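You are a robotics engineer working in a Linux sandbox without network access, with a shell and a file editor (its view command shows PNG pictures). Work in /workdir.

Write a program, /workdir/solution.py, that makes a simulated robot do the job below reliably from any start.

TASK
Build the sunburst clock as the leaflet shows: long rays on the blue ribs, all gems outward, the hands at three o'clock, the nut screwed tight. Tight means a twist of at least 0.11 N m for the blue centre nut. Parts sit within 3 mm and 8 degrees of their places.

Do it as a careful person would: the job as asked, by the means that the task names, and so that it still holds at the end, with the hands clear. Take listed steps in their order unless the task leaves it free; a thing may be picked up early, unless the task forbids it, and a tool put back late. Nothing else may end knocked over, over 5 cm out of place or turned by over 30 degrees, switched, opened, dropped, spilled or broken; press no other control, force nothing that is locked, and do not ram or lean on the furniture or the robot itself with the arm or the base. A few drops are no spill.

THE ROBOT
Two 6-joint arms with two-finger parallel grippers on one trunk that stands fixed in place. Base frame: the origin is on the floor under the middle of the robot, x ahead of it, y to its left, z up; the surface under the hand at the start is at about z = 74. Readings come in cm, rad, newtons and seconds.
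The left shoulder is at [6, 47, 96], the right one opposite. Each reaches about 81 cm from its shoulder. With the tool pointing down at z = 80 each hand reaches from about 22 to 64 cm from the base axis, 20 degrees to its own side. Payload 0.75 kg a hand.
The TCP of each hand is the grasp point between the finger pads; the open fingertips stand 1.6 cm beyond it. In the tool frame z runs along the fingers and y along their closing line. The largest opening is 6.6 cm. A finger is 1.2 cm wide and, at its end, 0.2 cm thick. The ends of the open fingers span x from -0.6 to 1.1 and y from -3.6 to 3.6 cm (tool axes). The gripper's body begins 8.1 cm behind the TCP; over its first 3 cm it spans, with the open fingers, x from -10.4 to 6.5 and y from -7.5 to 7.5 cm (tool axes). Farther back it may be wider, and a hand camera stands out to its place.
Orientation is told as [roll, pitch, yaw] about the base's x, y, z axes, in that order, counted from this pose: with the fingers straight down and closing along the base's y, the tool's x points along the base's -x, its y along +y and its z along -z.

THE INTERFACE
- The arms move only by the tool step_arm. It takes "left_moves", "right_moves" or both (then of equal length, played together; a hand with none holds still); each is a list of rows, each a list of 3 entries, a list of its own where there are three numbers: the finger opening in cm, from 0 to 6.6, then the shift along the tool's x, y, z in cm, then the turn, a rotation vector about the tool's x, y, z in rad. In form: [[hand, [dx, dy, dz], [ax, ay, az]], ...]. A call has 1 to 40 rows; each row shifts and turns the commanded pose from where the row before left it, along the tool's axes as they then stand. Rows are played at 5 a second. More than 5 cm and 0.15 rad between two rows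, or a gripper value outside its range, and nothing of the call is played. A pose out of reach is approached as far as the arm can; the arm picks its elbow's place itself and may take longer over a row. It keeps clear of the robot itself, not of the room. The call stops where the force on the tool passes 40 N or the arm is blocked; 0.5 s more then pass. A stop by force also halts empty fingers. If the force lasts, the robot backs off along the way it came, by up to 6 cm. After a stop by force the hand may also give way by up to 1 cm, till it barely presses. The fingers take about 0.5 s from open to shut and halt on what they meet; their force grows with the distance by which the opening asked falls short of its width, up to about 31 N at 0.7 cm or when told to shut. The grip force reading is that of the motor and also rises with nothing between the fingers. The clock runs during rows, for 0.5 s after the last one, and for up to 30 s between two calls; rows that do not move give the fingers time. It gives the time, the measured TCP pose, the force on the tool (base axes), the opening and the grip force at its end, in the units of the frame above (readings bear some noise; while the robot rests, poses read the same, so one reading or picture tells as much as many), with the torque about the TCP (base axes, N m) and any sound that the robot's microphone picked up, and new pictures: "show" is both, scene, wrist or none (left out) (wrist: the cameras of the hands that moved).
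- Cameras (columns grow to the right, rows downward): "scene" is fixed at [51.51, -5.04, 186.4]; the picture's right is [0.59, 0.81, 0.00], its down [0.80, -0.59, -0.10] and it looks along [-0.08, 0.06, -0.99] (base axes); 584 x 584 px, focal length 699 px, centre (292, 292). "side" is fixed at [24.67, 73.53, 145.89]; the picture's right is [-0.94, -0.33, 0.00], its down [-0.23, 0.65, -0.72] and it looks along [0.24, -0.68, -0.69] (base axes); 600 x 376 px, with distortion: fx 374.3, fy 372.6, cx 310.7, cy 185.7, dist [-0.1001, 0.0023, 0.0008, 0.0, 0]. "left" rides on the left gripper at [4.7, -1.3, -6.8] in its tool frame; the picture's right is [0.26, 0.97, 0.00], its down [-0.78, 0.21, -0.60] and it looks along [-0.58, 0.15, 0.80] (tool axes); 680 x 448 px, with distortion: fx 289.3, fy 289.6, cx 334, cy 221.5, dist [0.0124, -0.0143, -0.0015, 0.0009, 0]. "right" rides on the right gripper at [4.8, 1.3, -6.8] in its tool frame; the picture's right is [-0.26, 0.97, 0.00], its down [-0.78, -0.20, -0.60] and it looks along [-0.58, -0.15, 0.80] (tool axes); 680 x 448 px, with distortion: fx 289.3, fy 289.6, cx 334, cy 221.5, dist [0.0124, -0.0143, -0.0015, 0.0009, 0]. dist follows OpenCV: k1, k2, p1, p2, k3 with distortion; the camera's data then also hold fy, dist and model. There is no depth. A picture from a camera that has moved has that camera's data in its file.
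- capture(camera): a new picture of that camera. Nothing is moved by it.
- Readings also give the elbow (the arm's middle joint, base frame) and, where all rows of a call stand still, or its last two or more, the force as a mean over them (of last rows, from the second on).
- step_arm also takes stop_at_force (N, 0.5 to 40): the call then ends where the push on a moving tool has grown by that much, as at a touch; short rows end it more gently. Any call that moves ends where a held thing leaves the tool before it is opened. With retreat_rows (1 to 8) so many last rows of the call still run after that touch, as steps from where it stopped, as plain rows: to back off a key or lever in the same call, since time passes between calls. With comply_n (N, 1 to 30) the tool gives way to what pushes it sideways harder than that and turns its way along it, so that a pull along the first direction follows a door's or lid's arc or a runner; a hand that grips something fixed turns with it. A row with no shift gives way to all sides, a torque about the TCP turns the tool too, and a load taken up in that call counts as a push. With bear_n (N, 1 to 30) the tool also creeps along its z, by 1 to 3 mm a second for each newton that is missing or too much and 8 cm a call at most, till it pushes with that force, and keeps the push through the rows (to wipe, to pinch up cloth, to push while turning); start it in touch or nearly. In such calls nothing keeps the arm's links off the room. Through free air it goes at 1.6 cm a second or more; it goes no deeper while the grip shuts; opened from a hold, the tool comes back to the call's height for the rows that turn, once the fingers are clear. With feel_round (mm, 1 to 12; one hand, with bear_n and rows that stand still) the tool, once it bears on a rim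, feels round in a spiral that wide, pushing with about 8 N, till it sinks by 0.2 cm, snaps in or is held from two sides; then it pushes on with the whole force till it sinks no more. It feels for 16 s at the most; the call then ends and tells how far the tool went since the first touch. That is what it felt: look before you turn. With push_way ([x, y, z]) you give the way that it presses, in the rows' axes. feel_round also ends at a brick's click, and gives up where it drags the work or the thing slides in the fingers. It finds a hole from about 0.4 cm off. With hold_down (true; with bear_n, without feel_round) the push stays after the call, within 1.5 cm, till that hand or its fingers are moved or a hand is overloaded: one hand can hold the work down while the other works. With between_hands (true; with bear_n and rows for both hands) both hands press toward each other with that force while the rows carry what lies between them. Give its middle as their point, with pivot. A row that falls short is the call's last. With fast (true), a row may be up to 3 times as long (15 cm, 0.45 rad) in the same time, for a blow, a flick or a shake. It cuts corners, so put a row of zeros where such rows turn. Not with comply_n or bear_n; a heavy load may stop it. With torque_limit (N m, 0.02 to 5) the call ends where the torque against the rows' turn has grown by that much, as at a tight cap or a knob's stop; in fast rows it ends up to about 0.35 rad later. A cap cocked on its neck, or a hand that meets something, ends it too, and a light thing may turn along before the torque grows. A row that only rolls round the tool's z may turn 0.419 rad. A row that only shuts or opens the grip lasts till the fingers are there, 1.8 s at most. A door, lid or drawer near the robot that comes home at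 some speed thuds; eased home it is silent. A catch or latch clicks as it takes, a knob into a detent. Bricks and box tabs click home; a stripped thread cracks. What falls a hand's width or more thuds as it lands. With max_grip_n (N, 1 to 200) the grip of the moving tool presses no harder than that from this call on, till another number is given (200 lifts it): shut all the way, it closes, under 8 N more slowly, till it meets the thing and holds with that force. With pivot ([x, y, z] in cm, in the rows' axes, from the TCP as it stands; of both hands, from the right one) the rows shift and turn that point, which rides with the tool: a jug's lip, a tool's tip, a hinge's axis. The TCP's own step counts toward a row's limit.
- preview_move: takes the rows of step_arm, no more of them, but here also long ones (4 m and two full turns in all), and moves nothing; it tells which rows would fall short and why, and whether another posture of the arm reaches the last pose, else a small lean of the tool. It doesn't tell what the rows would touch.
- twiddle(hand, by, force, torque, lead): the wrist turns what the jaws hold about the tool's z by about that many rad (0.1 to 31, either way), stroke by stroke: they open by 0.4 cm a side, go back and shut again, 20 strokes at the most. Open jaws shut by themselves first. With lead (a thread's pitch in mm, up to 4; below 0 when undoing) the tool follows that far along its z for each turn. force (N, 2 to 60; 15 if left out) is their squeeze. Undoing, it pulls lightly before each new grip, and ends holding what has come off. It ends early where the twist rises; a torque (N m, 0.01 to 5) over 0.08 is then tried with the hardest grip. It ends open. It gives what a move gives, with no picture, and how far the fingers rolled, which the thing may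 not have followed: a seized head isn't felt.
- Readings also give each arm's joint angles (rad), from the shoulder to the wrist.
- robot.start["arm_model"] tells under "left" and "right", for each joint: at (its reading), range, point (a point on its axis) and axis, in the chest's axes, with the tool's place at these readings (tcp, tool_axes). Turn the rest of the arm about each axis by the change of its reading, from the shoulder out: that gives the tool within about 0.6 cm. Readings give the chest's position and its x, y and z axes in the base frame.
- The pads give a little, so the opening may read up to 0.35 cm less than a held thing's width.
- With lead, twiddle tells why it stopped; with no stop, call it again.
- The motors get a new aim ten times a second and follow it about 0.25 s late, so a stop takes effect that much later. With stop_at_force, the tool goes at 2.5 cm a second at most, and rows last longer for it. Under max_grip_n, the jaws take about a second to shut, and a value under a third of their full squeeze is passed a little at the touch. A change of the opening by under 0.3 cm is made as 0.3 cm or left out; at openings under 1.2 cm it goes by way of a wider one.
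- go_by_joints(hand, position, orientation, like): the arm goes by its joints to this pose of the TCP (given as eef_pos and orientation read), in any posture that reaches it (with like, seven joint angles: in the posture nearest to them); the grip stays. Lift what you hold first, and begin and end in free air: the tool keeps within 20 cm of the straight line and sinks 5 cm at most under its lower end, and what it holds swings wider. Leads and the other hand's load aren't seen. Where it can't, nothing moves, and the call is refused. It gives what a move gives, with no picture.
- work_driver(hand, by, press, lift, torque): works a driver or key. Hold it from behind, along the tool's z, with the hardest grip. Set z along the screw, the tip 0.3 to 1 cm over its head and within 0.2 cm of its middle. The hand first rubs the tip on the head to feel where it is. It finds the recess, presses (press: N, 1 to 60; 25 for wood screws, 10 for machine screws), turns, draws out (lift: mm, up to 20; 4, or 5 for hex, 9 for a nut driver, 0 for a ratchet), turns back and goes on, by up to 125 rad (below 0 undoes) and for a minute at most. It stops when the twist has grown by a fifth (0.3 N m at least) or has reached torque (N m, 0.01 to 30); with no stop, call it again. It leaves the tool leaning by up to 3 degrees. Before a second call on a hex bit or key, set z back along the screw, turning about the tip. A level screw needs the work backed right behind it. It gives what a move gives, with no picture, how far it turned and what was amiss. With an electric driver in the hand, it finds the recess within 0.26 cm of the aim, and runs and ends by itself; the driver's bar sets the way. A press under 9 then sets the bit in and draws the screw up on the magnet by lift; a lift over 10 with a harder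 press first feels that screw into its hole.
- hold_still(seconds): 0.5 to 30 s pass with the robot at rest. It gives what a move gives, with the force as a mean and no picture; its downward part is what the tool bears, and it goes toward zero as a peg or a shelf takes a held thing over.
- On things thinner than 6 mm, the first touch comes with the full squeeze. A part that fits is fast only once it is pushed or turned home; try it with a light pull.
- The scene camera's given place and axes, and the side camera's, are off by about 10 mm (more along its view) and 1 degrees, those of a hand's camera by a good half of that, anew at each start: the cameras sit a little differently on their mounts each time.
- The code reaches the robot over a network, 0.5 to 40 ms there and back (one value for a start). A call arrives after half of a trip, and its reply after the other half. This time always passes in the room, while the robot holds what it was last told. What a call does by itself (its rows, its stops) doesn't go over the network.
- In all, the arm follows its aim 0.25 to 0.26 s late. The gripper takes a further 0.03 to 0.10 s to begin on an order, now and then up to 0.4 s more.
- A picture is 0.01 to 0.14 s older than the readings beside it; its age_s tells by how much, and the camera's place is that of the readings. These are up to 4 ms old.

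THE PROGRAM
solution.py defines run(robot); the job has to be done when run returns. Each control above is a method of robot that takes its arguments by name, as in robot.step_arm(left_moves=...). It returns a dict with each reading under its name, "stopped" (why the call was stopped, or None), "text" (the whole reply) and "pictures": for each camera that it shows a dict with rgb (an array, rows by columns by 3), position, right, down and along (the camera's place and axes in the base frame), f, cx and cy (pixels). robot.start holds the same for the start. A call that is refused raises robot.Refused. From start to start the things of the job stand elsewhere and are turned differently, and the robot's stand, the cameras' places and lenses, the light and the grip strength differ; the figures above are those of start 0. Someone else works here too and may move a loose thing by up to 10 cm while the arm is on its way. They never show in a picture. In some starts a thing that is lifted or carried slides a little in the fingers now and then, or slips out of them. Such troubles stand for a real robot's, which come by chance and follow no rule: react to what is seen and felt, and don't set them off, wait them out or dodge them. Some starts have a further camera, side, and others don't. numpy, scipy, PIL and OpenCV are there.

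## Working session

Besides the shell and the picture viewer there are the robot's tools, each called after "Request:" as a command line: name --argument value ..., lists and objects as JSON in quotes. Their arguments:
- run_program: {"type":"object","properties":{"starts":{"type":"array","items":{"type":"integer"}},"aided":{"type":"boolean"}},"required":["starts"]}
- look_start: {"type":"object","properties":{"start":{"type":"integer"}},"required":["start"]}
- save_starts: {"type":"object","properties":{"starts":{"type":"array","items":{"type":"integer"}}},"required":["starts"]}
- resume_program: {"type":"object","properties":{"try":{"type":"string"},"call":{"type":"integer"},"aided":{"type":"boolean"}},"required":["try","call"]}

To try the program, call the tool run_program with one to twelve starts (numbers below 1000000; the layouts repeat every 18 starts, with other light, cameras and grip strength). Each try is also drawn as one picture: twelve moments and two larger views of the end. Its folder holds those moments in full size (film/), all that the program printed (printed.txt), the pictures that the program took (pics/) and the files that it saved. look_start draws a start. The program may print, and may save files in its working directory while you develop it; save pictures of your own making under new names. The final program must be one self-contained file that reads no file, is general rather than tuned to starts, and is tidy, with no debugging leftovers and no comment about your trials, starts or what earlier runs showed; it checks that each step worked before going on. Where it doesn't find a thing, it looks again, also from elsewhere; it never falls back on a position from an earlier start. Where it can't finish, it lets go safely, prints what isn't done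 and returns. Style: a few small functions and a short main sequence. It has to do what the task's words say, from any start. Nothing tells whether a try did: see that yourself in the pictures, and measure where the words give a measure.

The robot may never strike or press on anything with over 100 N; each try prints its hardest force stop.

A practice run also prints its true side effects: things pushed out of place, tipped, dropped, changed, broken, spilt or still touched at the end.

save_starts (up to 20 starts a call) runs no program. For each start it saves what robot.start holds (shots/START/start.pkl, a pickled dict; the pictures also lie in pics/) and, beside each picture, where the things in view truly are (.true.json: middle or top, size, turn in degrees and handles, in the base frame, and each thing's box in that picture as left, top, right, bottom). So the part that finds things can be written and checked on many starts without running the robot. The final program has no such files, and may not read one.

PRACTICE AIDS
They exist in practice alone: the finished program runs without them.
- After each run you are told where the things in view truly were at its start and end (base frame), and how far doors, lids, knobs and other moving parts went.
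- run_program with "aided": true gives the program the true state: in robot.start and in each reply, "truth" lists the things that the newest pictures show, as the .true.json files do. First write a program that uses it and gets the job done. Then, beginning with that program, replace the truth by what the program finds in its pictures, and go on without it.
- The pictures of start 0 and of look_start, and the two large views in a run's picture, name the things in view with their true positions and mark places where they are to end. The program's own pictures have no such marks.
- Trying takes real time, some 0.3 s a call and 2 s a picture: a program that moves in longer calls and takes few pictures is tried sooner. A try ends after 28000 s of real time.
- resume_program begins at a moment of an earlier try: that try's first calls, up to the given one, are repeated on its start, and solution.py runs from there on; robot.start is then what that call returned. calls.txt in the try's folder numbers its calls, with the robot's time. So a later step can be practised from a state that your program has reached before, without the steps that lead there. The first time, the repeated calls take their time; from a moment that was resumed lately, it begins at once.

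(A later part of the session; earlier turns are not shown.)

```bash
cd /workdir; cat mk.sh; cat src/a_geom.py src/b_vision.py
```

```text
#!/bin/bash
cd /workdir/src; cat a_geom.py b_vision.py c_arm.py d_job.py > main.py
if [ "$1" = final ]; then cp main.py ../solution.py; else cat main.py z_shim.py $1 > ../solution.py; fi
python3 -c "import ast;ast.parse(open('/workdir/solution.py').read())"; wc -l main.py
"""Builds the sunburst clock: long rays, short rays, dial, hour hand, minute hand, nut.

The scene camera tells roughly where things lie. Each hand's camera is calibrated on the bare
clock body, then measures every part before it is gripped, in the grip, and on its seat.
Units are cm and rad; a pose is a 4x4 matrix, a twist a shift and a rotation vector.
"""
from contextlib import suppress
from dataclasses import dataclass, replace
from functools import cache
from itertools import count, product

import cv2
import numpy as np
from numpy.linalg import inv, norm
from scipy.optimize import least_squares, linear_sum_assignment
from scipy.spatial.transform import Rotation

random = np.random.default_rng(0)


class Mishap(Exception):
    """A step did not work; it is worth looking again and trying anew."""


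class Stuck(Exception):
    """The job cannot go on."""


# ---------------------------------------------------------------- poses

def pose(*values):
    """The pose of a twist, given as an array (or a stack of them) or as its first numbers."""
    t = np.array(values[0] if np.ndim(values[0]) else (values + (0,) * 6)[:6], float)
    m = np.tile(np.eye(4), t.shape[:-1] + (1, 1))
    m[..., :3, :3] = Rotation.from_rotvec(t[..., 3:]).as_matrix()
    m[..., :3, 3] = t[..., :3]
    return m


def twist(m):
    return np.concatenate([m[..., :3, 3], Rotation.from_matrix(m[..., :3, :3]).as_rotvec()], -1)


def turn(x=0.0, y=0.0, z=0.0):
    return pose(0, 0, 0, x, y, z)


def spins(angles):
    return pose(np.outer(angles, (0, 0, 0, 0, 0, 1)))


def raised(m, height):
    return pose(0, 0, height) @ m


def levelled(m, z):
    return pose(*m[:2, 3], z, 0, 0, np.arctan2(m[1, 0], m[0, 0]))


def apart(a, b):
    return norm(a[..., :3, 3] - b[..., :3, 3], axis=-1)


def apply(m, points):
    return points @ np.swapaxes(m[..., :3, :3], -1, -2) + m[..., None, :3, 3]


# ---------------------------------------------------------------- what things look like
# A shape is a convex point set and the mix of red, green and blue in which it outshines what
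# borders on it (None: it only hides; ANY: it just differs). Later shapes cover earlier ones.

PALE, GREY, BRIGHT = (-1, 1, 1), (-1.5, 1.5, 0), (0, 0, 1)
DARK, BLUE, PINK = (-1, 0, 0), (-1, 0, 1), (0.3, -1.3, 1)
GLOSSY_BLACK, MIRROR, ANY = (-1.8, 1.2, 0.2), (-0.8, 0, 0), (0, 0, 0)


def box(xs, ys, zs):
    return np.array(list(product(xs, ys, zs)), float)


def square(width, *zs):
    return box((-width / 2, width / 2), (-width / 2, width / 2), zs)


def rings(*radii_and_heights, sides=24, x=0.0):
    angles = np.arange(sides) * 2 * np.pi / sides
    return np.array([[x + r * np.cos(a), r * np.sin(a), z]
                     for r, z in radii_and_heights for a in angles])


def placed(shapes, frame):
    return [(apply(frame, points), colour) for points, colour in shapes]


def corners(shapes):
    return np.vstack([points for points, _ in shapes])


def bar_shapes(length, width, height):
    ends, sides = (-length / 2, length / 2), (-width / 2, width / 2)
    return [(box(ends, sides, (-height / 2, height / 2)), None), (box(ends, sides, [height / 2]), PALE)]


def ray_shapes(length, tiles, gem_colour):
    starts = np.linspace(2.56 - length / 2, length / 2 - 2.43, tiles)
    return [*bar_shapes(length, 1.3, 1.16),
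            *[(box((x, x + 0.9), (-0.45, 0.45), [0.63]), MIRROR) for x in starts],
            (rings((0.59, 0.63), (0.3, 0.92), sides=12, x=length / 2 - 0.72), gem_colour)]


def hand_shapes(length, hole, colour):
    faces = (0.05, 0.3)
    pointer = np.vstack([box([1], (-0.3, 0.3), faces), box([length - 1.2], (-0.46, 0.46), faces),
                         box([length], [0], faces)])
    return [(pointer, colour), (rings((1.1, 0), (1.1, 0.9)), colour), (square(hole, 0.9), ANY)]


def finger_shapes(opening):
    """The two fingers in the tool frame; only their tapered ends are known well."""
    def cut(z):
        along = (1.6 - z) / 3.1
        return box((-0.16 - 1.075 * along, 0.83 + 0.628 * along),
                   opening / 2 + np.array([0.007 + 0.291 * along, 0.167 + 1.34 * along]), [z])
    return [(np.vstack([cut(low), cut(high)]) * [1, side, 1], colour)
            for low, high, colour in ((1.6, -1.5, DARK), (-1.4, -5.5, None)) for side in (-1, 1)]


RIB = np.vstack([box((5.0, 8.6), (-0.246, 0.246), (0, 0.56)), box((5.21, 8.39), (-0.03, 0.03), [0.78])])
CLOCK = [(rings((10.46, 0), (10.46, -0.5), sides=48), GREY),
         *[(apply(turn(z=hour * np.pi / 6), RIB), BRIGHT if hour % 3 else BLUE) for hour in range(12)],
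         (np.vstack([square(1.4, 0, 2.5), rings((0.3, 5.4), sides=8)]), None)]
MAT, TABLE = -2.1, -3.1   # heights in the clock's frame
BOARD = box((-15.8, 16), (-43, 43), [MAT])
RIM_AND_LEAFLET = [box((16 + step, 40), (-60, 60), [MAT + 0.6 + 1.7 * max(step - 2, 0)]) for step in range(15)]
TRUNK = [box((0, 21), (-80, 80), [85]), *(rings((12.5, 94), x=6) + (0, y, 0) for y in (-47, 47))]   # in the base frame


@dataclass(eq=False)
class Kind:
    """A kind of part. Its frame has x toward the gem, the 12 or the pointer, and z up."""
    name: str
    shapes: list
    width: float              # between the fingers
    floor: float              # height that the fingertips have to stay above
    headings: tuple           # ways that the hand may face when it grips
    seats: list               # where it ends, in the clock's frame
    entry: float              # height over its seat at which it first meets the rib or the post
    offsets: tuple = (0.0,)   # places along x where it may be gripped
    rolls: tuple = (0.0,)     # how it may be rolled when it is met or seated, for some more reach
    upright: "Kind" = None    # what it is when it has not fallen over
    righting: tuple = (0.0, 0.0)   # the turn with which it is put down so that it comes upright

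    def __post_init__(self):
        self.upright = self.upright or self
        self.bottom = corners(self.shapes)[:, 2].min()


@dataclass(eq=False)
class Part:
    kind: Kind
    pose: np.ndarray

    @property
    def shapes(self):
        return placed(self.kind.shapes, self.pose)


def ray_kind(name, length, tiles, gem_colour, hours):
    seats = [turn(z=hour * np.pi / 6) @ pose(4.2 + length / 2, 0, 0.58) for hour in hours]
    return Kind(name, ray_shapes(length, tiles, gem_colour), 1.3, -0.58, (0, np.pi), seats, 0.8,
                offsets=(-2.5,) * (length > 8) + (-1.5, -0.5, 0.5), rolls=(0, 0.1, -0.1))


ANY_WAY = tuple(np.radians(np.arange(0, 360, 15)))
ALONG_POINTER = tuple(a for a in ANY_WAY if abs(np.cos(a)) > 0.7)
LONG = ray_kind("long ray", 9.8, 5, BLUE, (0, 3, 6, 9))
SHORT = ray_kind("short ray", 7.3, 3, DARK, (1, 2, 4, 5, 7, 8, 10, 11))
DIAL = Kind("dial", [(rings((6, 0), (6, 0.4)), PALE), (rings((0.3, 0.45), (0.15, 0.65), sides=8, x=5.5), PINK),
                     (rings((1.55, 1.5)), MIRROR), (square(1.5, 1.5), ANY)], 3.1, 0.5, ANY_WAY, [pose(0, 0, 1.2)], 4.2)
HOUR = Kind("hour hand", hand_shapes(3.6, 1.1, GLOSSY_BLACK), 2.2, 0, ALONG_POINTER,
            [pose(0, 0, 2.7, 0, 0, -np.pi / 2)], 2.7)
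MINUTE = Kind("minute hand", hand_shapes(5.4, 0.8, PINK), 2.2, 0, ALONG_POINTER, [pose(0, 0, 3.6)], 1.8)
NUT = Kind("nut", [(rings((1.2, 0), (1.2, 1.6), (0.55, 2.2), sides=12), BLUE)], 2.35, 0, ANY_WAY[1::2],
           [pose(0, 0, 5.0)], 0.3)   # its seat is where its thread starts
RAYS, ORDER = (LONG, SHORT), (LONG, SHORT, DIAL, HOUR, MINUTE, NUT)
FALLEN = {ray: replace(ray, shapes=bar_shapes(np.ptp(corners(ray.shapes)[:, 0]), 1.22, 1.3), width=1.2, floor=-0.3,
                       offsets=(0.0,), righting=(-0.95, 0)) for ray in RAYS}   # on its side, the gem toward -y


# ---------------------------------------------------------------- seeing

def camera_place(picture):
    axes = np.array([picture["right"], picture["down"], picture["along"]]).T
    return pose(*picture["position"], *Rotation.from_matrix(axes).as_rotvec())


def fill(canvas, spots, value):
    hull = cv2.convexHull(np.clip(spots * 16, -1e5, 1e5).round().astype(np.int32))
    cv2.fillConvexPoly(canvas, hull, value, shift=4)


class View:
    """An undistorted picture and its camera's place. A fourth layer marks the usable pixels."""

    def __init__(self, picture, place):
        self.place, self.f, self.centre = place, picture["f"], np.array([picture["cx"], picture["cy"]])
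        lens = np.array([[self.f, 0, picture["cx"]], [0, picture.get("fy", self.f), picture["cy"]], [0, 0, 1]])
        ideal = lens.copy()
        ideal[1, 1] = self.f
        image = np.dstack([picture["rgb"], np.ones(picture["rgb"].shape[:2])]).astype(np.float32)
        self.image = cv2.undistort(image, lens, np.array(picture.get("dist", np.zeros(5))), None, ideal)

    def project(self, points):
        seen = apply(inv(self.place), points)
        return seen[..., :2] / np.maximum(seen[..., 2:], 0.3) * self.f + self.centre

    def hide(self, shapes, frame):
        mask = np.zeros(self.image.shape[:2], np.uint8)
        for points, _ in shapes:
            fill(mask, self.project(apply(frame, points)), 1)
        self.image[cv2.dilate(mask, np.ones((5, 5))) > 0, 3] = 0
        return self

    def from_above(self, xs, ys, z):
        """The picture as it falls on a level plane; rows follow y and columns x."""
        grid = np.stack(np.broadcast_arrays(xs[None], ys[:, None], z), -1)
        return pixels(self.image, self.project(grid))


def pixels(image, spots):
    return cv2.remap(image, spots.astype(np.float32), None, cv2.INTER_LINEAR)


class Outline:
    """Spots along the visible edges of some shapes in one view, and how they move with a twist."""

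    def __init__(self, view, shapes, frame, spacing):
        layers, found = np.full(view.image.shape[:2], -1, np.float32), []
        for layer, (points, colour) in enumerate(shapes):
            spots = view.project(apply(frame, points))
            fill(layers, spots, layer)
            loop = cv2.convexHull(spots.astype(np.float32), returnPoints=False)[:, 0]
            loop = np.r_[loop, loop[0]]
            sides = np.diff(spots[loop], axis=0)
            run = np.r_[0, np.cumsum(norm(sides, axis=1))]
            if colour:
                at = np.linspace(0, run[-1], 2 * int(np.clip(run[-1] / spacing, 8, 150)) + 1)[1::2]
                found.append(np.c_[np.array([np.interp(at, run, axis) for axis in points[loop].T]).T,
                                   sides[np.searchsorted(run, at) - 1, ::-1] * [1, -1],
                                   np.tile([*colour, layer], (len(at), 1))])
        points, normals, colours, layer = np.split(np.vstack(found), [3, 5, 8], axis=1)
        normals = normals / (norm(normals, axis=1, keepdims=True) + 1e-9)
        spots = view.project(apply(frame, points))
        near = spots + np.multiply.outer([-1.5, 1.5, 3], normals)
        keep = ((pixels(layers, near) <= layer.T) & (pixels(view.image, near)[..., 3] > 0.9)).all(0)
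        keep[0] |= not keep.any()
        self.view, self.spots, self.normals = view, spots[keep], normals[keep]
        self.colours = colours[keep].astype(np.float32)
        self.unsigned, self.certain = ~self.colours.any(1), norm(self.colours, axis=1) >= 1
        self.flow = (view.project(apply(frame @ pose(1e-4 * np.eye(6)), points[keep])) - self.spots) / 1e-4
        self.across = (self.flow * self.normals).sum(-1).T

    def contrast(self, moves, blur):
        """The step in colour across each spot, after each of some moves in the picture."""
        image = cv2.blur(self.view.image, (2 * blur + 1,) * 2)
        inner, outer = (pixels(image, moves + (self.spots + side * (blur + 0.5) * self.normals)) for side in (-1, 1))
        change = (inner - outer)[..., :3]
        steps = np.einsum("mnc,nc->mn", change, self.colours)
        steps[:, self.unsigned] = norm(change[:, self.unsigned], axis=-1) / 2
        return steps * (inner[..., 3] * outer[..., 3]) ** 2

    def on_edge(self):
        before, here, after = self.contrast(np.multiply.outer([-2.5, 0, 2.5], self.normals), 1)
        return (here > 12) & (here > before) & (here > after)


@dataclass
class Fit:
    pose: np.ndarray
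    support: float            # share of the outline that lies on an edge of the right colour
    score: float
    information: np.ndarray   # inverse covariance of the pose's twist


def fit(views, shapes, guess, sigma, reach):
    """Moves a guessed pose, uncertain by the twist sigma or reach pixels, till the outlines match."""
    sigma, best = np.array(sigma), np.zeros((1, 6))
    for scale in np.geomspace(reach, 0.15, int(3 * np.log(reach / 0.15))):
        outlines = [Outline(view, shapes, guess @ pose(best[0]), 4 + scale) for view in views]
        across = np.vstack([o.across for o in outlines])
        spread = inv(6 * across.T @ across / len(across) / scale ** 2 + np.diag(2 / sigma ** 2))
        size = 600 if scale > 1 else 200
        trials = np.vstack([best, best[random.integers(len(best), size=size)]
                            + random.normal(size=(size, 6)) @ np.linalg.cholesky(spread).T])
        scores = -2 * ((trials / sigma) ** 2).sum(1)
        for o in outlines:
            steps = o.contrast(np.tensordot(trials - best[0], o.flow, 1), max(1, round(scale / 2)))
            scores += np.arcsinh(np.maximum(steps, -10) / 20).sum(1) * (1 + scale / 4)
        best = trials[np.argsort(-scores)[:20 if scale > 1 else 5]]
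    on_edge, certain = np.hstack([(o.on_edge(), o.certain) for o in outlines])
    return Fit(guess @ pose(best[0]), on_edge[certain].sum() / max(certain.sum(), 20), scores.max() - 0.4 * certain.sum(),
               across[on_edge].T @ across[on_edge] / 1.5 ** 2)


def stencil(group, cell, size):
    """How much of each cell some convex point sets cover, seen from above."""
    mask = np.zeros((8 * size + 4,) * 2, np.float32)
    for points in group:
        fill(mask, 4 * (points[:, :2] / cell + size) + 1.5, 1)
    return cv2.resize(mask, None, fx=0.25, fy=0.25, interpolation=cv2.INTER_AREA)


def search(view, shapes, centre, half, cell=0.25, turns=np.radians(np.arange(0, 360, 5))):
    """Level poses round centre at which the shapes match the picture, as (score, pose), best first."""
    size = int(norm(corners(shapes)[:, :2], axis=1).max() / cell) + 1
    xs, ys = (centre[i] + np.arange(-half[i] / cell - size, half[i] / cell + size) * cell for i in (0, 1))
    scores, total, frames = 0, 0, spins(turns)
    for colour in {colour for _, colour in shapes} - {None, ANY}:
        group = [points for points, c in shapes if c == colour]
        plan = view.from_above(xs, ys, centre[2] + np.vstack(group)[:, 2].mean())
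        slope = np.gradient(cv2.GaussianBlur(plan[..., :3] @ np.float32(colour), (0, 0), 0.7))
        slope = slope / (np.hypot(*slope) + 8) * cv2.erode(plan[..., 3], None)
        inflow = -np.gradient(slope[0], axis=0) - np.gradient(slope[1], axis=1)
        weight = sum(cv2.arcLength(cv2.convexHull(np.float32(p[:, :2] / cell)), True) for p in group) ** 0.5
        masks = [stencil([apply(frame, points) for points in group], cell, size) for frame in frames]
        scores += np.array([cv2.matchTemplate(inflow, mask, cv2.TM_CCORR) for mask in masks]) / weight
        total += weight
    top = scores.max(0)
    peaks = sorted(np.argwhere(top == cv2.dilate(top, np.ones((5, 5)))), key=lambda peak: -top[tuple(peak)])
    return [(top[j, i] / total, pose(xs[i + size], ys[j + size], centre[2], 0, 0, turns[scores[:, j, i].argmax()]))
            for j, i in peaks[:100]]
```

```bash
cd /workdir; cat src/c_arm.py
```

```text
# ---------------------------------------------------------------- moving

DOWN = turn(y=np.pi)
REACH = 60.1   # of the wrist from the shoulder, just short of a straight elbow
BEND = 2.15    # the most that the wrist bends
OPEN = 6.6
BODY = box(np.linspace(-10.4, 6.5, 9), np.linspace(-7.5, 7.5, 8), [-8.1])
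LEAD = np.array([[-0.002, -0.024, 0, 0, 0, 0], [0.002, 0.004, 0, 0, 0, 0]])   # to overcome friction, either way


class Arm:
    """One arm. Its readings are off by a fixed angle at each joint, which calibration finds."""

    def __init__(self, robot, side):
        model = robot.start["arm_model"][side]
        shoulder, elbow, wrist = np.array(model["point"])[[1, 3, 5]]
        self.links = norm([elbow - shoulder, wrist - elbow, model["tcp"] - wrist], axis=1)
        self.shoulder = shoulder + robot.start["chest position"]
        self.home = pose(20, 68 * np.sign(shoulder[1]), 105) @ DOWN
        self.robot, self.side, self.opening = robot, side, OPEN
        self.missed = []   # tool poses that it failed to get to
        self.read(robot.start)
        self.aim, self.lead, self.offsets = self.joints, np.zeros(6), np.zeros(6)
        self.mount = inv(self.tool) @ camera_place(robot.start["pictures"][side])

    def forward(self, q):
        upper, fore = (Rotation.from_euler("ZY", np.stack([q[..., 0], slope], -1))
                       for slope in (q[..., 1], q[..., 1] + q[..., 2]))
        hand = fore * Rotation.from_euler("ZYZ", q[..., 3:])
        tcp = sum(link.apply([0, 0, length]) for link, length in zip((upper, fore, hand), self.links))
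        return pose(np.concatenate([self.shoulder + tcp, hand.as_rotvec()], -1))

    def wrist(self, tool):
        return tool[..., :3, 3] - self.links[2] * tool[..., :3, 2] - self.shoulder

    def inverse(self, tool, reach=REACH):
        """Joint angles for a tool pose, or for the nearest one at that height which is in reach."""
        x, y, z = self.wrist(tool).T
        span = np.minimum(norm([x, y, z], axis=0), reach)
        first, second = (np.arccos(np.minimum((a * a + span ** 2 - b * b) / (2 * a * span), 1))
                         for a, b in (self.links[:2], self.links[1::-1]))
        swing, slope = np.arctan2(y, x), np.arccos(z / span)
        fore = Rotation.from_euler("ZY", np.stack([swing, slope + second], -1))
        hand = (fore.inv() * Rotation.from_matrix(tool[..., :3, :3])).as_euler("ZYZ")
        return np.concatenate([np.stack([swing, slope - first, first + second], -1), hand], -1)

    def strain(self, tools, lift):
        """How awkward tool poses are, and those up to lift above them; far over 20 is impossible."""
        q = self.inverse(tools) - self.offsets
        span = np.maximum(*(norm(self.wrist(raised(tools, h)), axis=-1) for h in (0, lift)))
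        from_trunk = norm((self.wrist(tools) + self.shoulder)[..., :2], axis=-1)
        over = np.maximum([span - 59.5, 28 - from_trunk, abs(q[..., 5]) - 2.85, q[..., 4] - 2.05, 0.3 - q[..., 4]], 0).sum(0)
        misses = sum((apart(tools, m) < 12) & (norm((tools - m)[..., :3, :3], axis=(-2, -1)) < 0.25) for m in self.missed)
        return 20 * (1 + tools[..., 2, 2]) + 0.5 * np.maximum(span - 57, 0) + 200 * over + 7 * misses

    def read(self, reply):
        angles = Rotation.from_euler("xyz", reply[self.side + "_orientation"]).as_rotvec()
        self.joints = self.inverse(pose(*reply[self.side + "_eef_pos"], *angles) @ DOWN, np.inf)
        self.reply, self.width = reply, reply[self.side + "_opening"]

    @property
    def tool(self):
        return self.forward(self.joints + self.offsets)

    @property
    def aimed(self):
        return self.forward(self.aim + self.offsets)

    def line(self, start, goal, step):
        """Joint angles along a straight line, the wrist rolling the way round that its range allows."""
        first, last = self.forward(np.array([start, goal]) * [1, 1, 1, 1, 1, 0])
        way = twist(inv(first) @ last)
        for n in count(int(norm(way[:3]) / step) + 2):
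            path = self.inverse(first @ pose(np.linspace(0 * way, way, n)))
            path[:, 5] += np.linspace(start[5], goal[5], n)
            path[0], path[-1] = start, goal
            path[1:, 4] = np.minimum(path[1:, 4], BEND)
            if norm(self.steps(path)[:, 3:], axis=1).max() < 0.135:
                return path

    def steps(self, path):
        tools = self.forward(np.array(path))
        return twist(inv(tools[:-1]) @ tools[1:])

    def move(self, *tools, opening=None, step=4.0, wait=1, **options):
        """Goes through tool poses, then waits some rows."""
        orders = [self.aim + self.lead]
        for tool in tools:
            for joints in self.line(self.aim, self.inverse(tool) - self.offsets, step)[1:]:
                lead = np.clip(self.lead + 6 * (joints - self.aim), *LEAD)
                orders += [self.aim + lead] * bool(norm(lead - self.lead) > 0.01) + [joints + lead]
                self.aim, self.lead = joints, lead
        self.opening = self.opening if opening is None else opening
        rows = [[self.opening, s[:3], s[3:]] for s in self.steps(orders + orders[-1:] * wait).round(7).tolist()]
        for i in range(0, len(rows), 40):
            self.read(self.robot.step_arm(**{self.side + "_moves": rows[i:i + 40]}, **options))
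            if self.reply["stopped"] or "out of reach" in self.reply["text"]:
                self.missed.append(self.aimed)
                self.rebase()
                raise Mishap(self.reply["stopped"] or "a pose is out of reach")

    def rebase(self):
        self.aim, self.lead = self.joints, np.zeros(6)

    @property
    def lag(self):
        """The twist by which the aim lies beyond the tool."""
        return twist(inv(self.tool) @ self.aimed)

    @property
    def torque(self):
        """The torque against the tool's clockwise turn."""
        return -self.tool[:3, 2] @ self.reply[self.side + "_ft_torque"]

    def glide(self, tool):
        """Goes slowly to a pose nearby, allowing for the lag. Returns the new lag."""
        self.move(tool @ pose(self.lag), step=1.0)
        return self.lag

    def grip(self, opening):
        self.move(opening=opening, wait=3)

    def take(self, tool):
        for height in (0.7, 0):
            self.glide(raised(tool, height))
        self.grip(0)

    def picture(self):
        return self.robot.capture(camera=self.side)["pictures"][self.side]

    def view(self, picture, joints):
        tool = self.forward(joints + self.offsets)
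        return View(picture, tool @ self.mount).hide(finger_shapes(self.width + 0.05), tool)

    def look(self):
        return self.view(self.picture(), self.joints)


def gripper_points(opening):
    """Points on the fingers, the camera and the gripper's body, in the tool frame."""
    fingers = [np.linspace(points[:4], points[4:], 4).reshape(-1, 3) for points, _ in finger_shapes(opening)]
    return np.vstack([*fingers, box(np.linspace(2.5, 7.5, 4), np.linspace(-3.5, 3.5, 5), [-5.5]), BODY])


class Terrain:
    """The height of some solids, each grown sideways by a margin, at each place round the clock."""
    CELL = 0.25

    def __init__(self, clock, solids, margin=0.25):
        self.corner = clock[:2, 3] - (40, 80)
        self.heights = np.full((640, 320), clock[2, 3] + TABLE, np.float32)
        for points in sorted(solids, key=lambda p: p[:, 2].max()):
            fill(self.heights, (points[:, :2] - self.corner) / self.CELL, points[:, 2].max())
        self.heights = cv2.dilate(self.heights, np.ones((2 * round(margin / self.CELL) + 1,) * 2))

    def under(self, points):
        i, j = np.clip(((points[..., :2] - self.corner) / self.CELL).round().astype(int), 0, (319, 639)).T
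        return self.heights[j, i].T

    def depth(self, frames, points):
        """How far the deepest of the points would stick in something, for each frame."""
        spots = apply(frames, points)
        return (self.under(spots) - spots[..., 2]).max(-1)


# ---------------------------------------------------------------- calibrating

CLOCK_VIEWS = ((-2.4, 0.45, 0.0), (-1.6, 0.3, 0.7), (-0.8, 0.55, -0.3), (0.0, 0.2, 0.0),
               (0.8, 0.55, 0.3), (1.6, 0.3, -0.7), (2.4, 0.45, 0.0))   # roll, lean, lean's bearing
MOUNT_SIGMA = np.array([0.5, 0.5, 0.5, 0.008, 0.008, 0.008])
OFFSET_SIGMA = np.array([0.03, 0.012, 0.012, 0.06, 0.06, 0.06])


def clock_views(arm, clock):
    ahead = np.arctan2(*(clock[:2, 3] - arm.shoulder[:2])[::-1])
    return [pose(*clock[:3, 3], 0, 0, ahead + bearing) @ turn(y=-lean) @ turn(z=roll - bearing) @ DOWN @ pose(4, 0, -14)
            for roll, lean, bearing in CLOCK_VIEWS]


def sighting(view, found):
    """A fitted pose in the camera's frame, and the matrix that scales its errors to unit size."""
    covariance = inv(found.information + np.eye(6)) + np.diag([0.03] * 3 + [0.002] * 3) ** 2
    return inv(view.place) @ found.pose, inv(np.linalg.cholesky(covariance))


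def sight_fingers(arm, pictures):
    """Finds the tool frame from the hand's camera; in the mean picture only the fingers stay sharp."""
    view = View({**pictures[0], "rgb": np.mean([p["rgb"] for p in pictures], 0)}, arm.mount)
    found = fit([view], finger_shapes(arm.width), np.eye(4), MOUNT_SIGMA, 40)
    if found.support < 0.4:
        raise Stuck(f"the {arm.side} camera does not show the fingers")
    return sighting(view, found)


def adjust(arms, clock, fingers, sightings):
    """Sets the arms' offsets and mounts so that all sightings agree. Returns the clock's pose."""
    mounts = {arm: inv(fingers[arm][0]) for arm in arms}

    def errors(x):
        seen = []
        for arm, values in zip(arms, x[4:].reshape(-1, 12)):
            arm.offsets, arm.mount = values[:6], pose(values[6:]) @ mounts[arm]
            joints, poses, scales = map(np.array, zip(*sightings[arm]))
            cameras = arm.forward(joints + arm.offsets) @ arm.mount
            off = twist(inv(cameras @ poses) @ clock @ pose(*x[:3], 0, 0, x[3]))
            seen += [*np.einsum("nij,nj->ni", scales, off), fingers[arm][1] @ values[6:], arm.offsets / OFFSET_SIGMA]
        return np.r_[np.ravel(seen), x[:4] / (3, 3, 0.25, 0.05)]

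    x = np.zeros(4 + 12 * len(arms))
    for loss in ("soft_l1", "cauchy"):
        x = least_squares(errors, x, loss=loss, f_scale=2, x_scale="jac", max_nfev=30).x
    errors(x)
    return clock @ pose(*x[:3], 0, 0, x[3])


def calibrate(arms, clock, shots):
    """shots: for each arm, (joint angles, picture) pairs that show the bare clock. Returns its pose."""
    fingers = {arm: sight_fingers(arm, [picture for _, picture in shots[arm]]) for arm in arms}
    for arm in arms:
        arm.mount = inv(fingers[arm][0])
    for sigma, reach in (((3, 3, 2, 0.08, 0.08, 0.08), 50), ((0.5, 0.5, 0.5, 0.02, 0.02, 0.02), 8)):
        sightings = {arm: [] for arm in arms}
        for arm in arms:
            for joints, picture in shots[arm]:
                view = arm.view(picture, joints)
                found = fit([view], CLOCK, clock, sigma, reach)
                if found.support > 0.55:
                    sightings[arm].append((joints, *sighting(view, found)))
            if len(sightings[arm]) < (2 if reach > 10 else 5):
                raise Stuck(f"the {arm.side} camera does not show the clock well enough")
        clock = adjust(arms, clock, fingers, sightings)
    return clock
```

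```bash
cd /workdir; sed -n 1,290p src/d_job.py
```

```text
# ---------------------------------------------------------------- keeping track of the parts

GEM_SEEN = 10
FLIPS = spins([0, np.pi])
PLAY = np.array([0.2, 0.2, 0.26, 0.14, 0.07, 0.2])   # the twist by which a seated part may seem to be off


def gem_showing(view, ray, at):
    """How clearly a view shows a ray's gem where a pose has it."""
    gem, colour = ray.shapes[-1]
    return min(fit([view], [(gem, c)], at, (0.25, 0.08, 0.1, 0.01, 0.01, 0.01), 4).score for c in {colour, DARK})


class Bench:
    """What is known of the clock and its parts. Built parts have their poses in the clock's frame."""

    def __init__(self, clock):
        self.clock, self.loose, self.built = clock, [], []
        self.mistaken = []   # parts that were not what and where they seemed to be

    @property
    def shapes(self):
        return CLOCK + [shape for part in self.built for shape in part.shapes]

    def terrain(self, without=None, margin=0.25):
        fixed = [BOARD, *RIM_AND_LEAFLET, *(points for points, _ in self.shapes)]
        loose = [points for part in self.loose if part is not without for points, _ in part.shapes]
        return Terrain(self.clock, [apply(self.clock, points) for points in fixed] + loose + TRUNK, margin)

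    def free_seats(self, kind):
        return [seat for seat in kind.seats if not any(part.pose is seat for part in self.built)]

    def missing(self):
        return [kind for kind in ORDER for _ in self.free_seats(kind)]

    def accept(self, part, slack):
        """Counts a loose part as built if it lies on a free seat. A nut there may be on its thread."""
        limits = (1.1, 1.1, 1.8, 1, 1, np.inf) if part.kind is NUT else slack * PLAY
        for seat in self.free_seats(part.kind.upright):
            if part.kind in ORDER and (abs(twist(inv(self.clock @ seat) @ part.pose)) < limits).all():
                part.pose = seat
                self.loose.remove(part)
                self.built.append(part)
                return True
        return False

    def reject(self, part, at):
        part.pose = at
        self.built.remove(part)
        self.loose.append(part)

    def on_clock(self, part):
        return apart(part.pose, self.clock) < 12

    def blank(self, view):
        """Takes the built rays out of a view while others are sought, lest they pass for loose ones."""
        for part in self.built * any(map(self.free_seats, RAYS)):
            view.hide([(corners(part.kind.shapes) * (1.05, 1.3, 1), None)], self.clock @ part.pose)
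        return view

    def find_parts(self, views):
        """Takes the best matches that do not lie on one another as the loose parts."""
        matches, wanted, self.loose = [], self.missing(), []
        for view, look in product(map(self.blank, views), [k for k in (*ORDER, *FALLEN.values()) if k.upright in wanted]):
            kind = look.upright
            centre = apply(self.clock, np.array([[-3.5, 0, MAT - kind.bottom]]))[0]
            weight = (1.15 if kind is LONG else 1) * (1 if look is kind else 0.5)
            for score, at in search(view, look.shapes, centre, (18.5, 52)):
                doubts = sum(p.kind.upright is kind and apart(p.pose, at) < 2.5 for p in self.mistaken)
                matches.append((score * weight * 0.75 ** doubts, Part(kind, at)))
        ground, taken = self.terrain(), []
        for _, part in sorted(matches, key=lambda match: -match[0]):
            inner = apply(part.pose, corners(part.kind.shapes) * (0.7, 0.7, 1))
            if part.kind in wanted and np.mean(Terrain(self.clock, taken).under(inner) > self.clock[2, 3] + MAT) < 0.4:
                wanted.remove(part.kind)
                taken.append(corners(part.shapes))
                self.loose.append(Part(part.kind, levelled(part.pose, np.median(ground.under(inner)) - part.kind.bottom)))

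    def recognise(self, part, view):
        """Looks for a part round its supposed place, on whatever it may lie there."""
        below = self.terrain(part).under(corners(part.shapes))
        floors = {round(z, 1) for z in (part.pose[2, 3] + part.kind.bottom, *np.quantile(below, (0.2, 0.8), method="nearest"))}

        def best_match(kind):
            return max((search(view, kind.shapes, (*part.pose[:2, 3], floor - kind.bottom), (3, 3), 0.2)[0]
                        for floor in floors), key=lambda match: match[0])[1]

        if part.kind.upright not in RAYS:
            return self.measure(Part(part.kind, best_match(part.kind)), [view])
        fits = [(self.measure(Part(ray, at), [view]), ray) for ray in RAYS if self.free_seats(ray)
                for look in (ray, FALLEN[ray]) for at in best_match(look) @ FLIPS]
        found, part.kind = max(fits, key=lambda f: f[0].score + 3 * max(gem_showing(view, f[1], f[0].pose), GEM_SEEN))
        return found

    def measure(self, part, views):
        """A part's pose in some views; that it lies flat on the mat or the table is the likelier."""
        kind = part.kind
        rest = Terrain(self.clock, [apply(self.clock, BOARD)]).under(part.pose[:3, 3]) - kind.bottom
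        flat = fit(views, kind.shapes, levelled(part.pose, rest), (0.3, 0.3, 0.1, 0.01, 0.01, 0.1), 6)
        free = fit(views, kind.shapes, part.pose, (0.5, 0.5, 0.6, 0.15, 0.25, 0.1), 12)
        return free if free.score > 1.08 * flat.score + 3 and free.pose[2, 3] > rest - 0.6 else flat

    def locate(self, part, views):
        """Sets a part's pose from the views of a hand's camera."""
        found = self.recognise(part, views[0]) if len(views) == 1 else self.measure(part, views)
        if found.support < (0.4 if part.kind is part.kind.upright else 0.5):
            self.mistaken.append(part)
            raise Mishap(f"the {part.kind.name} is not where it was")
        part.pose = found.pose
        self.loose = [p for p in self.loose if p is part or apart(p.pose, part.pose) > 1]

    def follow_clock(self, view):
        """The clock body stands loose, so it is measured again before each part goes on."""
        found = fit([view], self.shapes, self.clock, (0.2, 0.2, 0.1, 0.003, 0.003, 0.015), 8)
        if found.support > 0.5:
            self.clock = levelled(found.pose, self.clock[2, 3])

    def measure_built(self, parts, views):
        """Fits built parts in some views, each of which is first put right by the clock that it shows."""
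        for view in views:
            found = fit([view], self.shapes, self.clock, (0.3, 0.3, 0.2, 0.01, 0.01, 0.02), 10)
            view.place = self.clock @ inv(found.pose) @ view.place
        for part in parts:
            later = [p for p in self.built[self.built.index(part) + 1:] if p.kind not in RAYS]
            cover = [(apply(inv(part.pose), points), None) for p in later for points, _ in p.shapes]
            yield fit(views, part.kind.shapes + cover, self.clock @ part.pose, (0.3, 0.2, 0.25, 0.05, 0.08, 0.12), 10)

    def free_spots(self, part):
        """Poses on the mat where a part can be put down with room round it."""
        kind, tipped = part.kind, turn(*part.kind.righting)
        points = apply(tipped, corners(kind.shapes))
        low, high = points.min(0) - (1.5, 3, 0), points.max(0) + (1.5, 3, 0)
        room = box(np.linspace(low[0], high[0], 14), np.linspace(low[1], high[1], 9), [low[2] + 0.3])
        spots = pose(np.array([[x, y, MAT - low[2], 0, 0, heading] for x, y, heading in
                               product(np.arange(-13, 9, 2.5), np.arange(-39, 40, 3), ANY_WAY[::2])]))
        spots = self.clock @ spots[(abs(apply(spots, points)[..., :2]) < BOARD.max(0)[:2] - 1.5).all((1, 2))]
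        return spots[self.terrain(part).depth(spots, room) < 0] @ tipped


# ---------------------------------------------------------------- choosing grips

TILTS = np.radians([0, 6, -6, 12, -12, 19, -19, 26, -26, 33, -33])
PAD = pose(0.33, 0, 1.25)   # the middle of the fingertips' faces, in the tool frame
HOVER = 1.8                 # height over a part, or over its seat's entry, for the last look
RELAY_COST = 5              # of putting a part down for another grip or the other hand
IMPOSSIBLE = 40


@cache
def grips(kind):
    """Tool poses in a part's frame, with the fingertips just above its floor, and a cost for each."""
    poses, costs = [], []
    for heading, offset, tilt in product(kind.headings, kind.offsets, TILTS):
        height = kind.floor + 0.2 + 0.35 * np.cos(tilt) + 0.5 * abs(np.sin(tilt))
        poses.append(pose(offset, 0, height, 0, 0, heading) @ turn(y=tilt) @ DOWN @ inv(PAD) @ pose(0.25 * (kind is NUT)))
        costs.append(0.3 * abs(offset + 1.5) + 20 * abs(tilt) * (kind is NUT))
    return np.array(poses), np.array(costs)


def rolled(kind, at):
    return at @ np.array([turn(x=roll) for roll in kind.rolls])


def hold_costs(arms, tools, lift, terrain, points):
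    """What it costs each arm to take some tool poses, given in an array of any shape."""
    flat = tools.reshape(-1, 4, 4)
    clash = 15 * np.maximum(terrain.depth(flat, points), 0)
    return np.array([arm.strain(flat, lift) + clash for arm in arms]).reshape(len(arms), *tools.shape[:-2])


def grip_costs(arms, kind, at, lift, terrain):
    """What it costs to hold a part at a pose: by arm, grip and roll."""
    poses, own = grips(kind)
    costs = hold_costs(arms, rolled(kind, at) @ poses[:, None], lift, terrain, gripper_points(kind.width + 1.3))
    return costs + own[:, None] / 2 + 20 * np.abs(kind.rolls)


def pick_costs(arms, bench, part):
    return grip_costs(arms, part.kind, part.pose, HOVER, bench.terrain(part))


def seat_costs(arms, bench, kind, seat, part=None):
    places = bench.clock @ seat @ spins((-0.6, 0.6) if kind is NUT else [0])
    return np.max([grip_costs(arms, kind, at, kind.entry + HOVER, bench.terrain(part)) for at in places], 0)


def choose(arms, bench, parts, active):
    """The next of some like parts and its seat, paired so that few parts have to change hands."""
    kind = parts[0].kind.upright
    seats = bench.free_seats(kind)
    for part in parts:
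        if part.kind is not kind or bench.on_clock(part):
            return part, min(seats, key=lambda seat: apart(bench.clock @ seat, part.pose))
    picks = np.array([pick_costs(arms, bench, part).min(-1) for part in parts])[:, None]
    puts = np.array([seat_costs(arms, bench, kind, seat).min(-1) for seat in seats])[None]
    costs = np.minimum((picks + puts).min(-1), picks.min(-1) + puts.min((-2, -1))[..., None] + RELAY_COST)
    swap = [100 * (arm is not active) for arm in arms]
    i, j = min(zip(*linear_sum_assignment(costs.min(-1))),
               key=lambda pair: costs[pair].min() + swap[costs[pair].argmin()])
    return parts[i], seats[j]


@dataclass
class Route:
    arm: Arm
    tool: np.ndarray   # its pose at the part, in the part's frame
    grip: np.ndarray   # the same once the fingers have shut
    spot: np.ndarray   # where the part is put down on the way, or None
    cost: float


def route(arms, bench, part, seat):
    """The cheapest way to move a part to its seat, or to a spot from which it can go there."""
    kind, (poses, own), spot = part.kind, grips(part.kind), None
    pick, put = pick_costs(arms, bench, part), seat_costs(arms, bench, kind.upright, seat, part).min(-1)
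    costs = pick.min(-1) + put if kind is kind.upright else np.inf
    if np.min(costs) > pick.min() + put.min() + RELAY_COST:
        spots = random.permutation(bench.free_spots(part))[:400]
        there = hold_costs(arms, spots[:, None] @ poses, HOVER, bench.terrain(part), BODY[abs(BODY[:, 1]) > 7]) + own / 2
        first, second = pick.min(-1)[:, None] + there, (put[:, None] + there if kind is kind.upright else 0 * there)
        totals = first.min((0, 2)) + second.min((0, 2)) + 0.03 * apart(spots, bench.clock)
        if totals.min() + RELAY_COST / 2 < np.min(costs):
            costs, spot = first[:, totals.argmin()], spots[totals.argmin()]
    side, grip = np.unravel_index(costs.argmin(), costs.shape)
    roll = turn(x=kind.rolls[pick[side, grip].argmin()])
    return Route(arms[side], roll @ poses[grip], poses[grip], spot, costs.min())


def stroke(arm, axis, grip):
    """The longest run of turns, clockwise about an upright axis, that an arm can make with a grip."""
    turns = spins(np.radians(np.arange(360, -360, -15)))
    runs = np.split(turns, np.flatnonzero(arm.strain(axis @ turns @ grip, 1) > 8))
    return max((run[1:20] for run in runs), key=len)


# ---------------------------------------------------------------- handling

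SEATED = 0.3   # a part that stays less than this above its seat is home
THREAD = 0.5   # how far the nut goes down on its thread
SNUG, TIGHT = 0.17, 0.3   # N m as the wrist reads it, which is up to 0.05 more than the nut gets
ASKEW = 0.08   # a hand that is turned by more than this is worth straightening


def lower(arm, tool, entry):
    """Works a held part down to a tool pose, circling where it catches. Returns the height left."""
    lag = pose(np.mean([arm.glide(raised(tool, entry + above)) for above in (1.0, 0.4)], 0))
    height, aim, stalls = entry + 0.4, entry + 0.3, 0
    while height > SEATED and stalls < 4:
        radius, goal = 0.15 + 0.07 * stalls, max(height - 0.8, -0.4)
        angles = random.uniform(0, 2 * np.pi) + np.linspace(0, 2 * np.pi, 7)
        circle = [pose(radius * np.cos(a), radius * np.sin(a), h) for a, h in zip(angles, np.linspace(aim, goal, 7))]
        arm.move(*(np.array([*circle, pose(0, 0, goal)]) @ tool @ lag))
        before, height = height, (arm.tool - tool)[2, 3]
        stalled = height > before - 0.2
        aim, stalls = (height + 0.1, stalls + 1) if stalled else (goal, 0)
    return height


def screw(arm, axis, turns):
    """Makes a stroke with the gripped nut, step by step and pushing lightly. Tells whether it came tight."""
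    push, grip = pose(*(arm.aimed - arm.tool)[:3, 3]), inv(axis @ turns[0]) @ arm.tool
    snug_steps = 0
    for tool in raised(push, -0.3) @ axis @ turns[1:] @ grip:
        arm.move(tool)
        snug_steps += arm.torque > SNUG
        if arm.torque > TIGHT or snug_steps == 3:
            return True
    return False


class Job:
    def __init__(self, robot):
        self.robot, self.arms = robot, [Arm(robot, "left"), Arm(robot, "right")]
        self.bench, self.scene_shift = Bench(pose(46, 0, 74 - TABLE)), np.eye(4)
        self.active = None    # the arm that is over the table
        self.held = None      # the part in its hand, posed in the tool frame
        self.pending = None   # a part that was put down on the way, and its seat
        self.tight = False

    def scene(self):
        self.use(None)
        picture = self.robot.capture(camera="scene")["pictures"]["scene"]
        return View(picture, self.scene_shift @ camera_place(picture))

    def start(self):
        """Finds the clock body and calibrates both arms and the scene camera on it."""
        for arm in self.arms:
            arm.move(raised(arm.aimed, 5), arm.home)
        view = self.scene()
        guess = search(view, CLOCK, self.bench.clock[:3, 3], (25, 35), turns=np.radians(np.arange(-45, 45, 3)))[0][1]
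```

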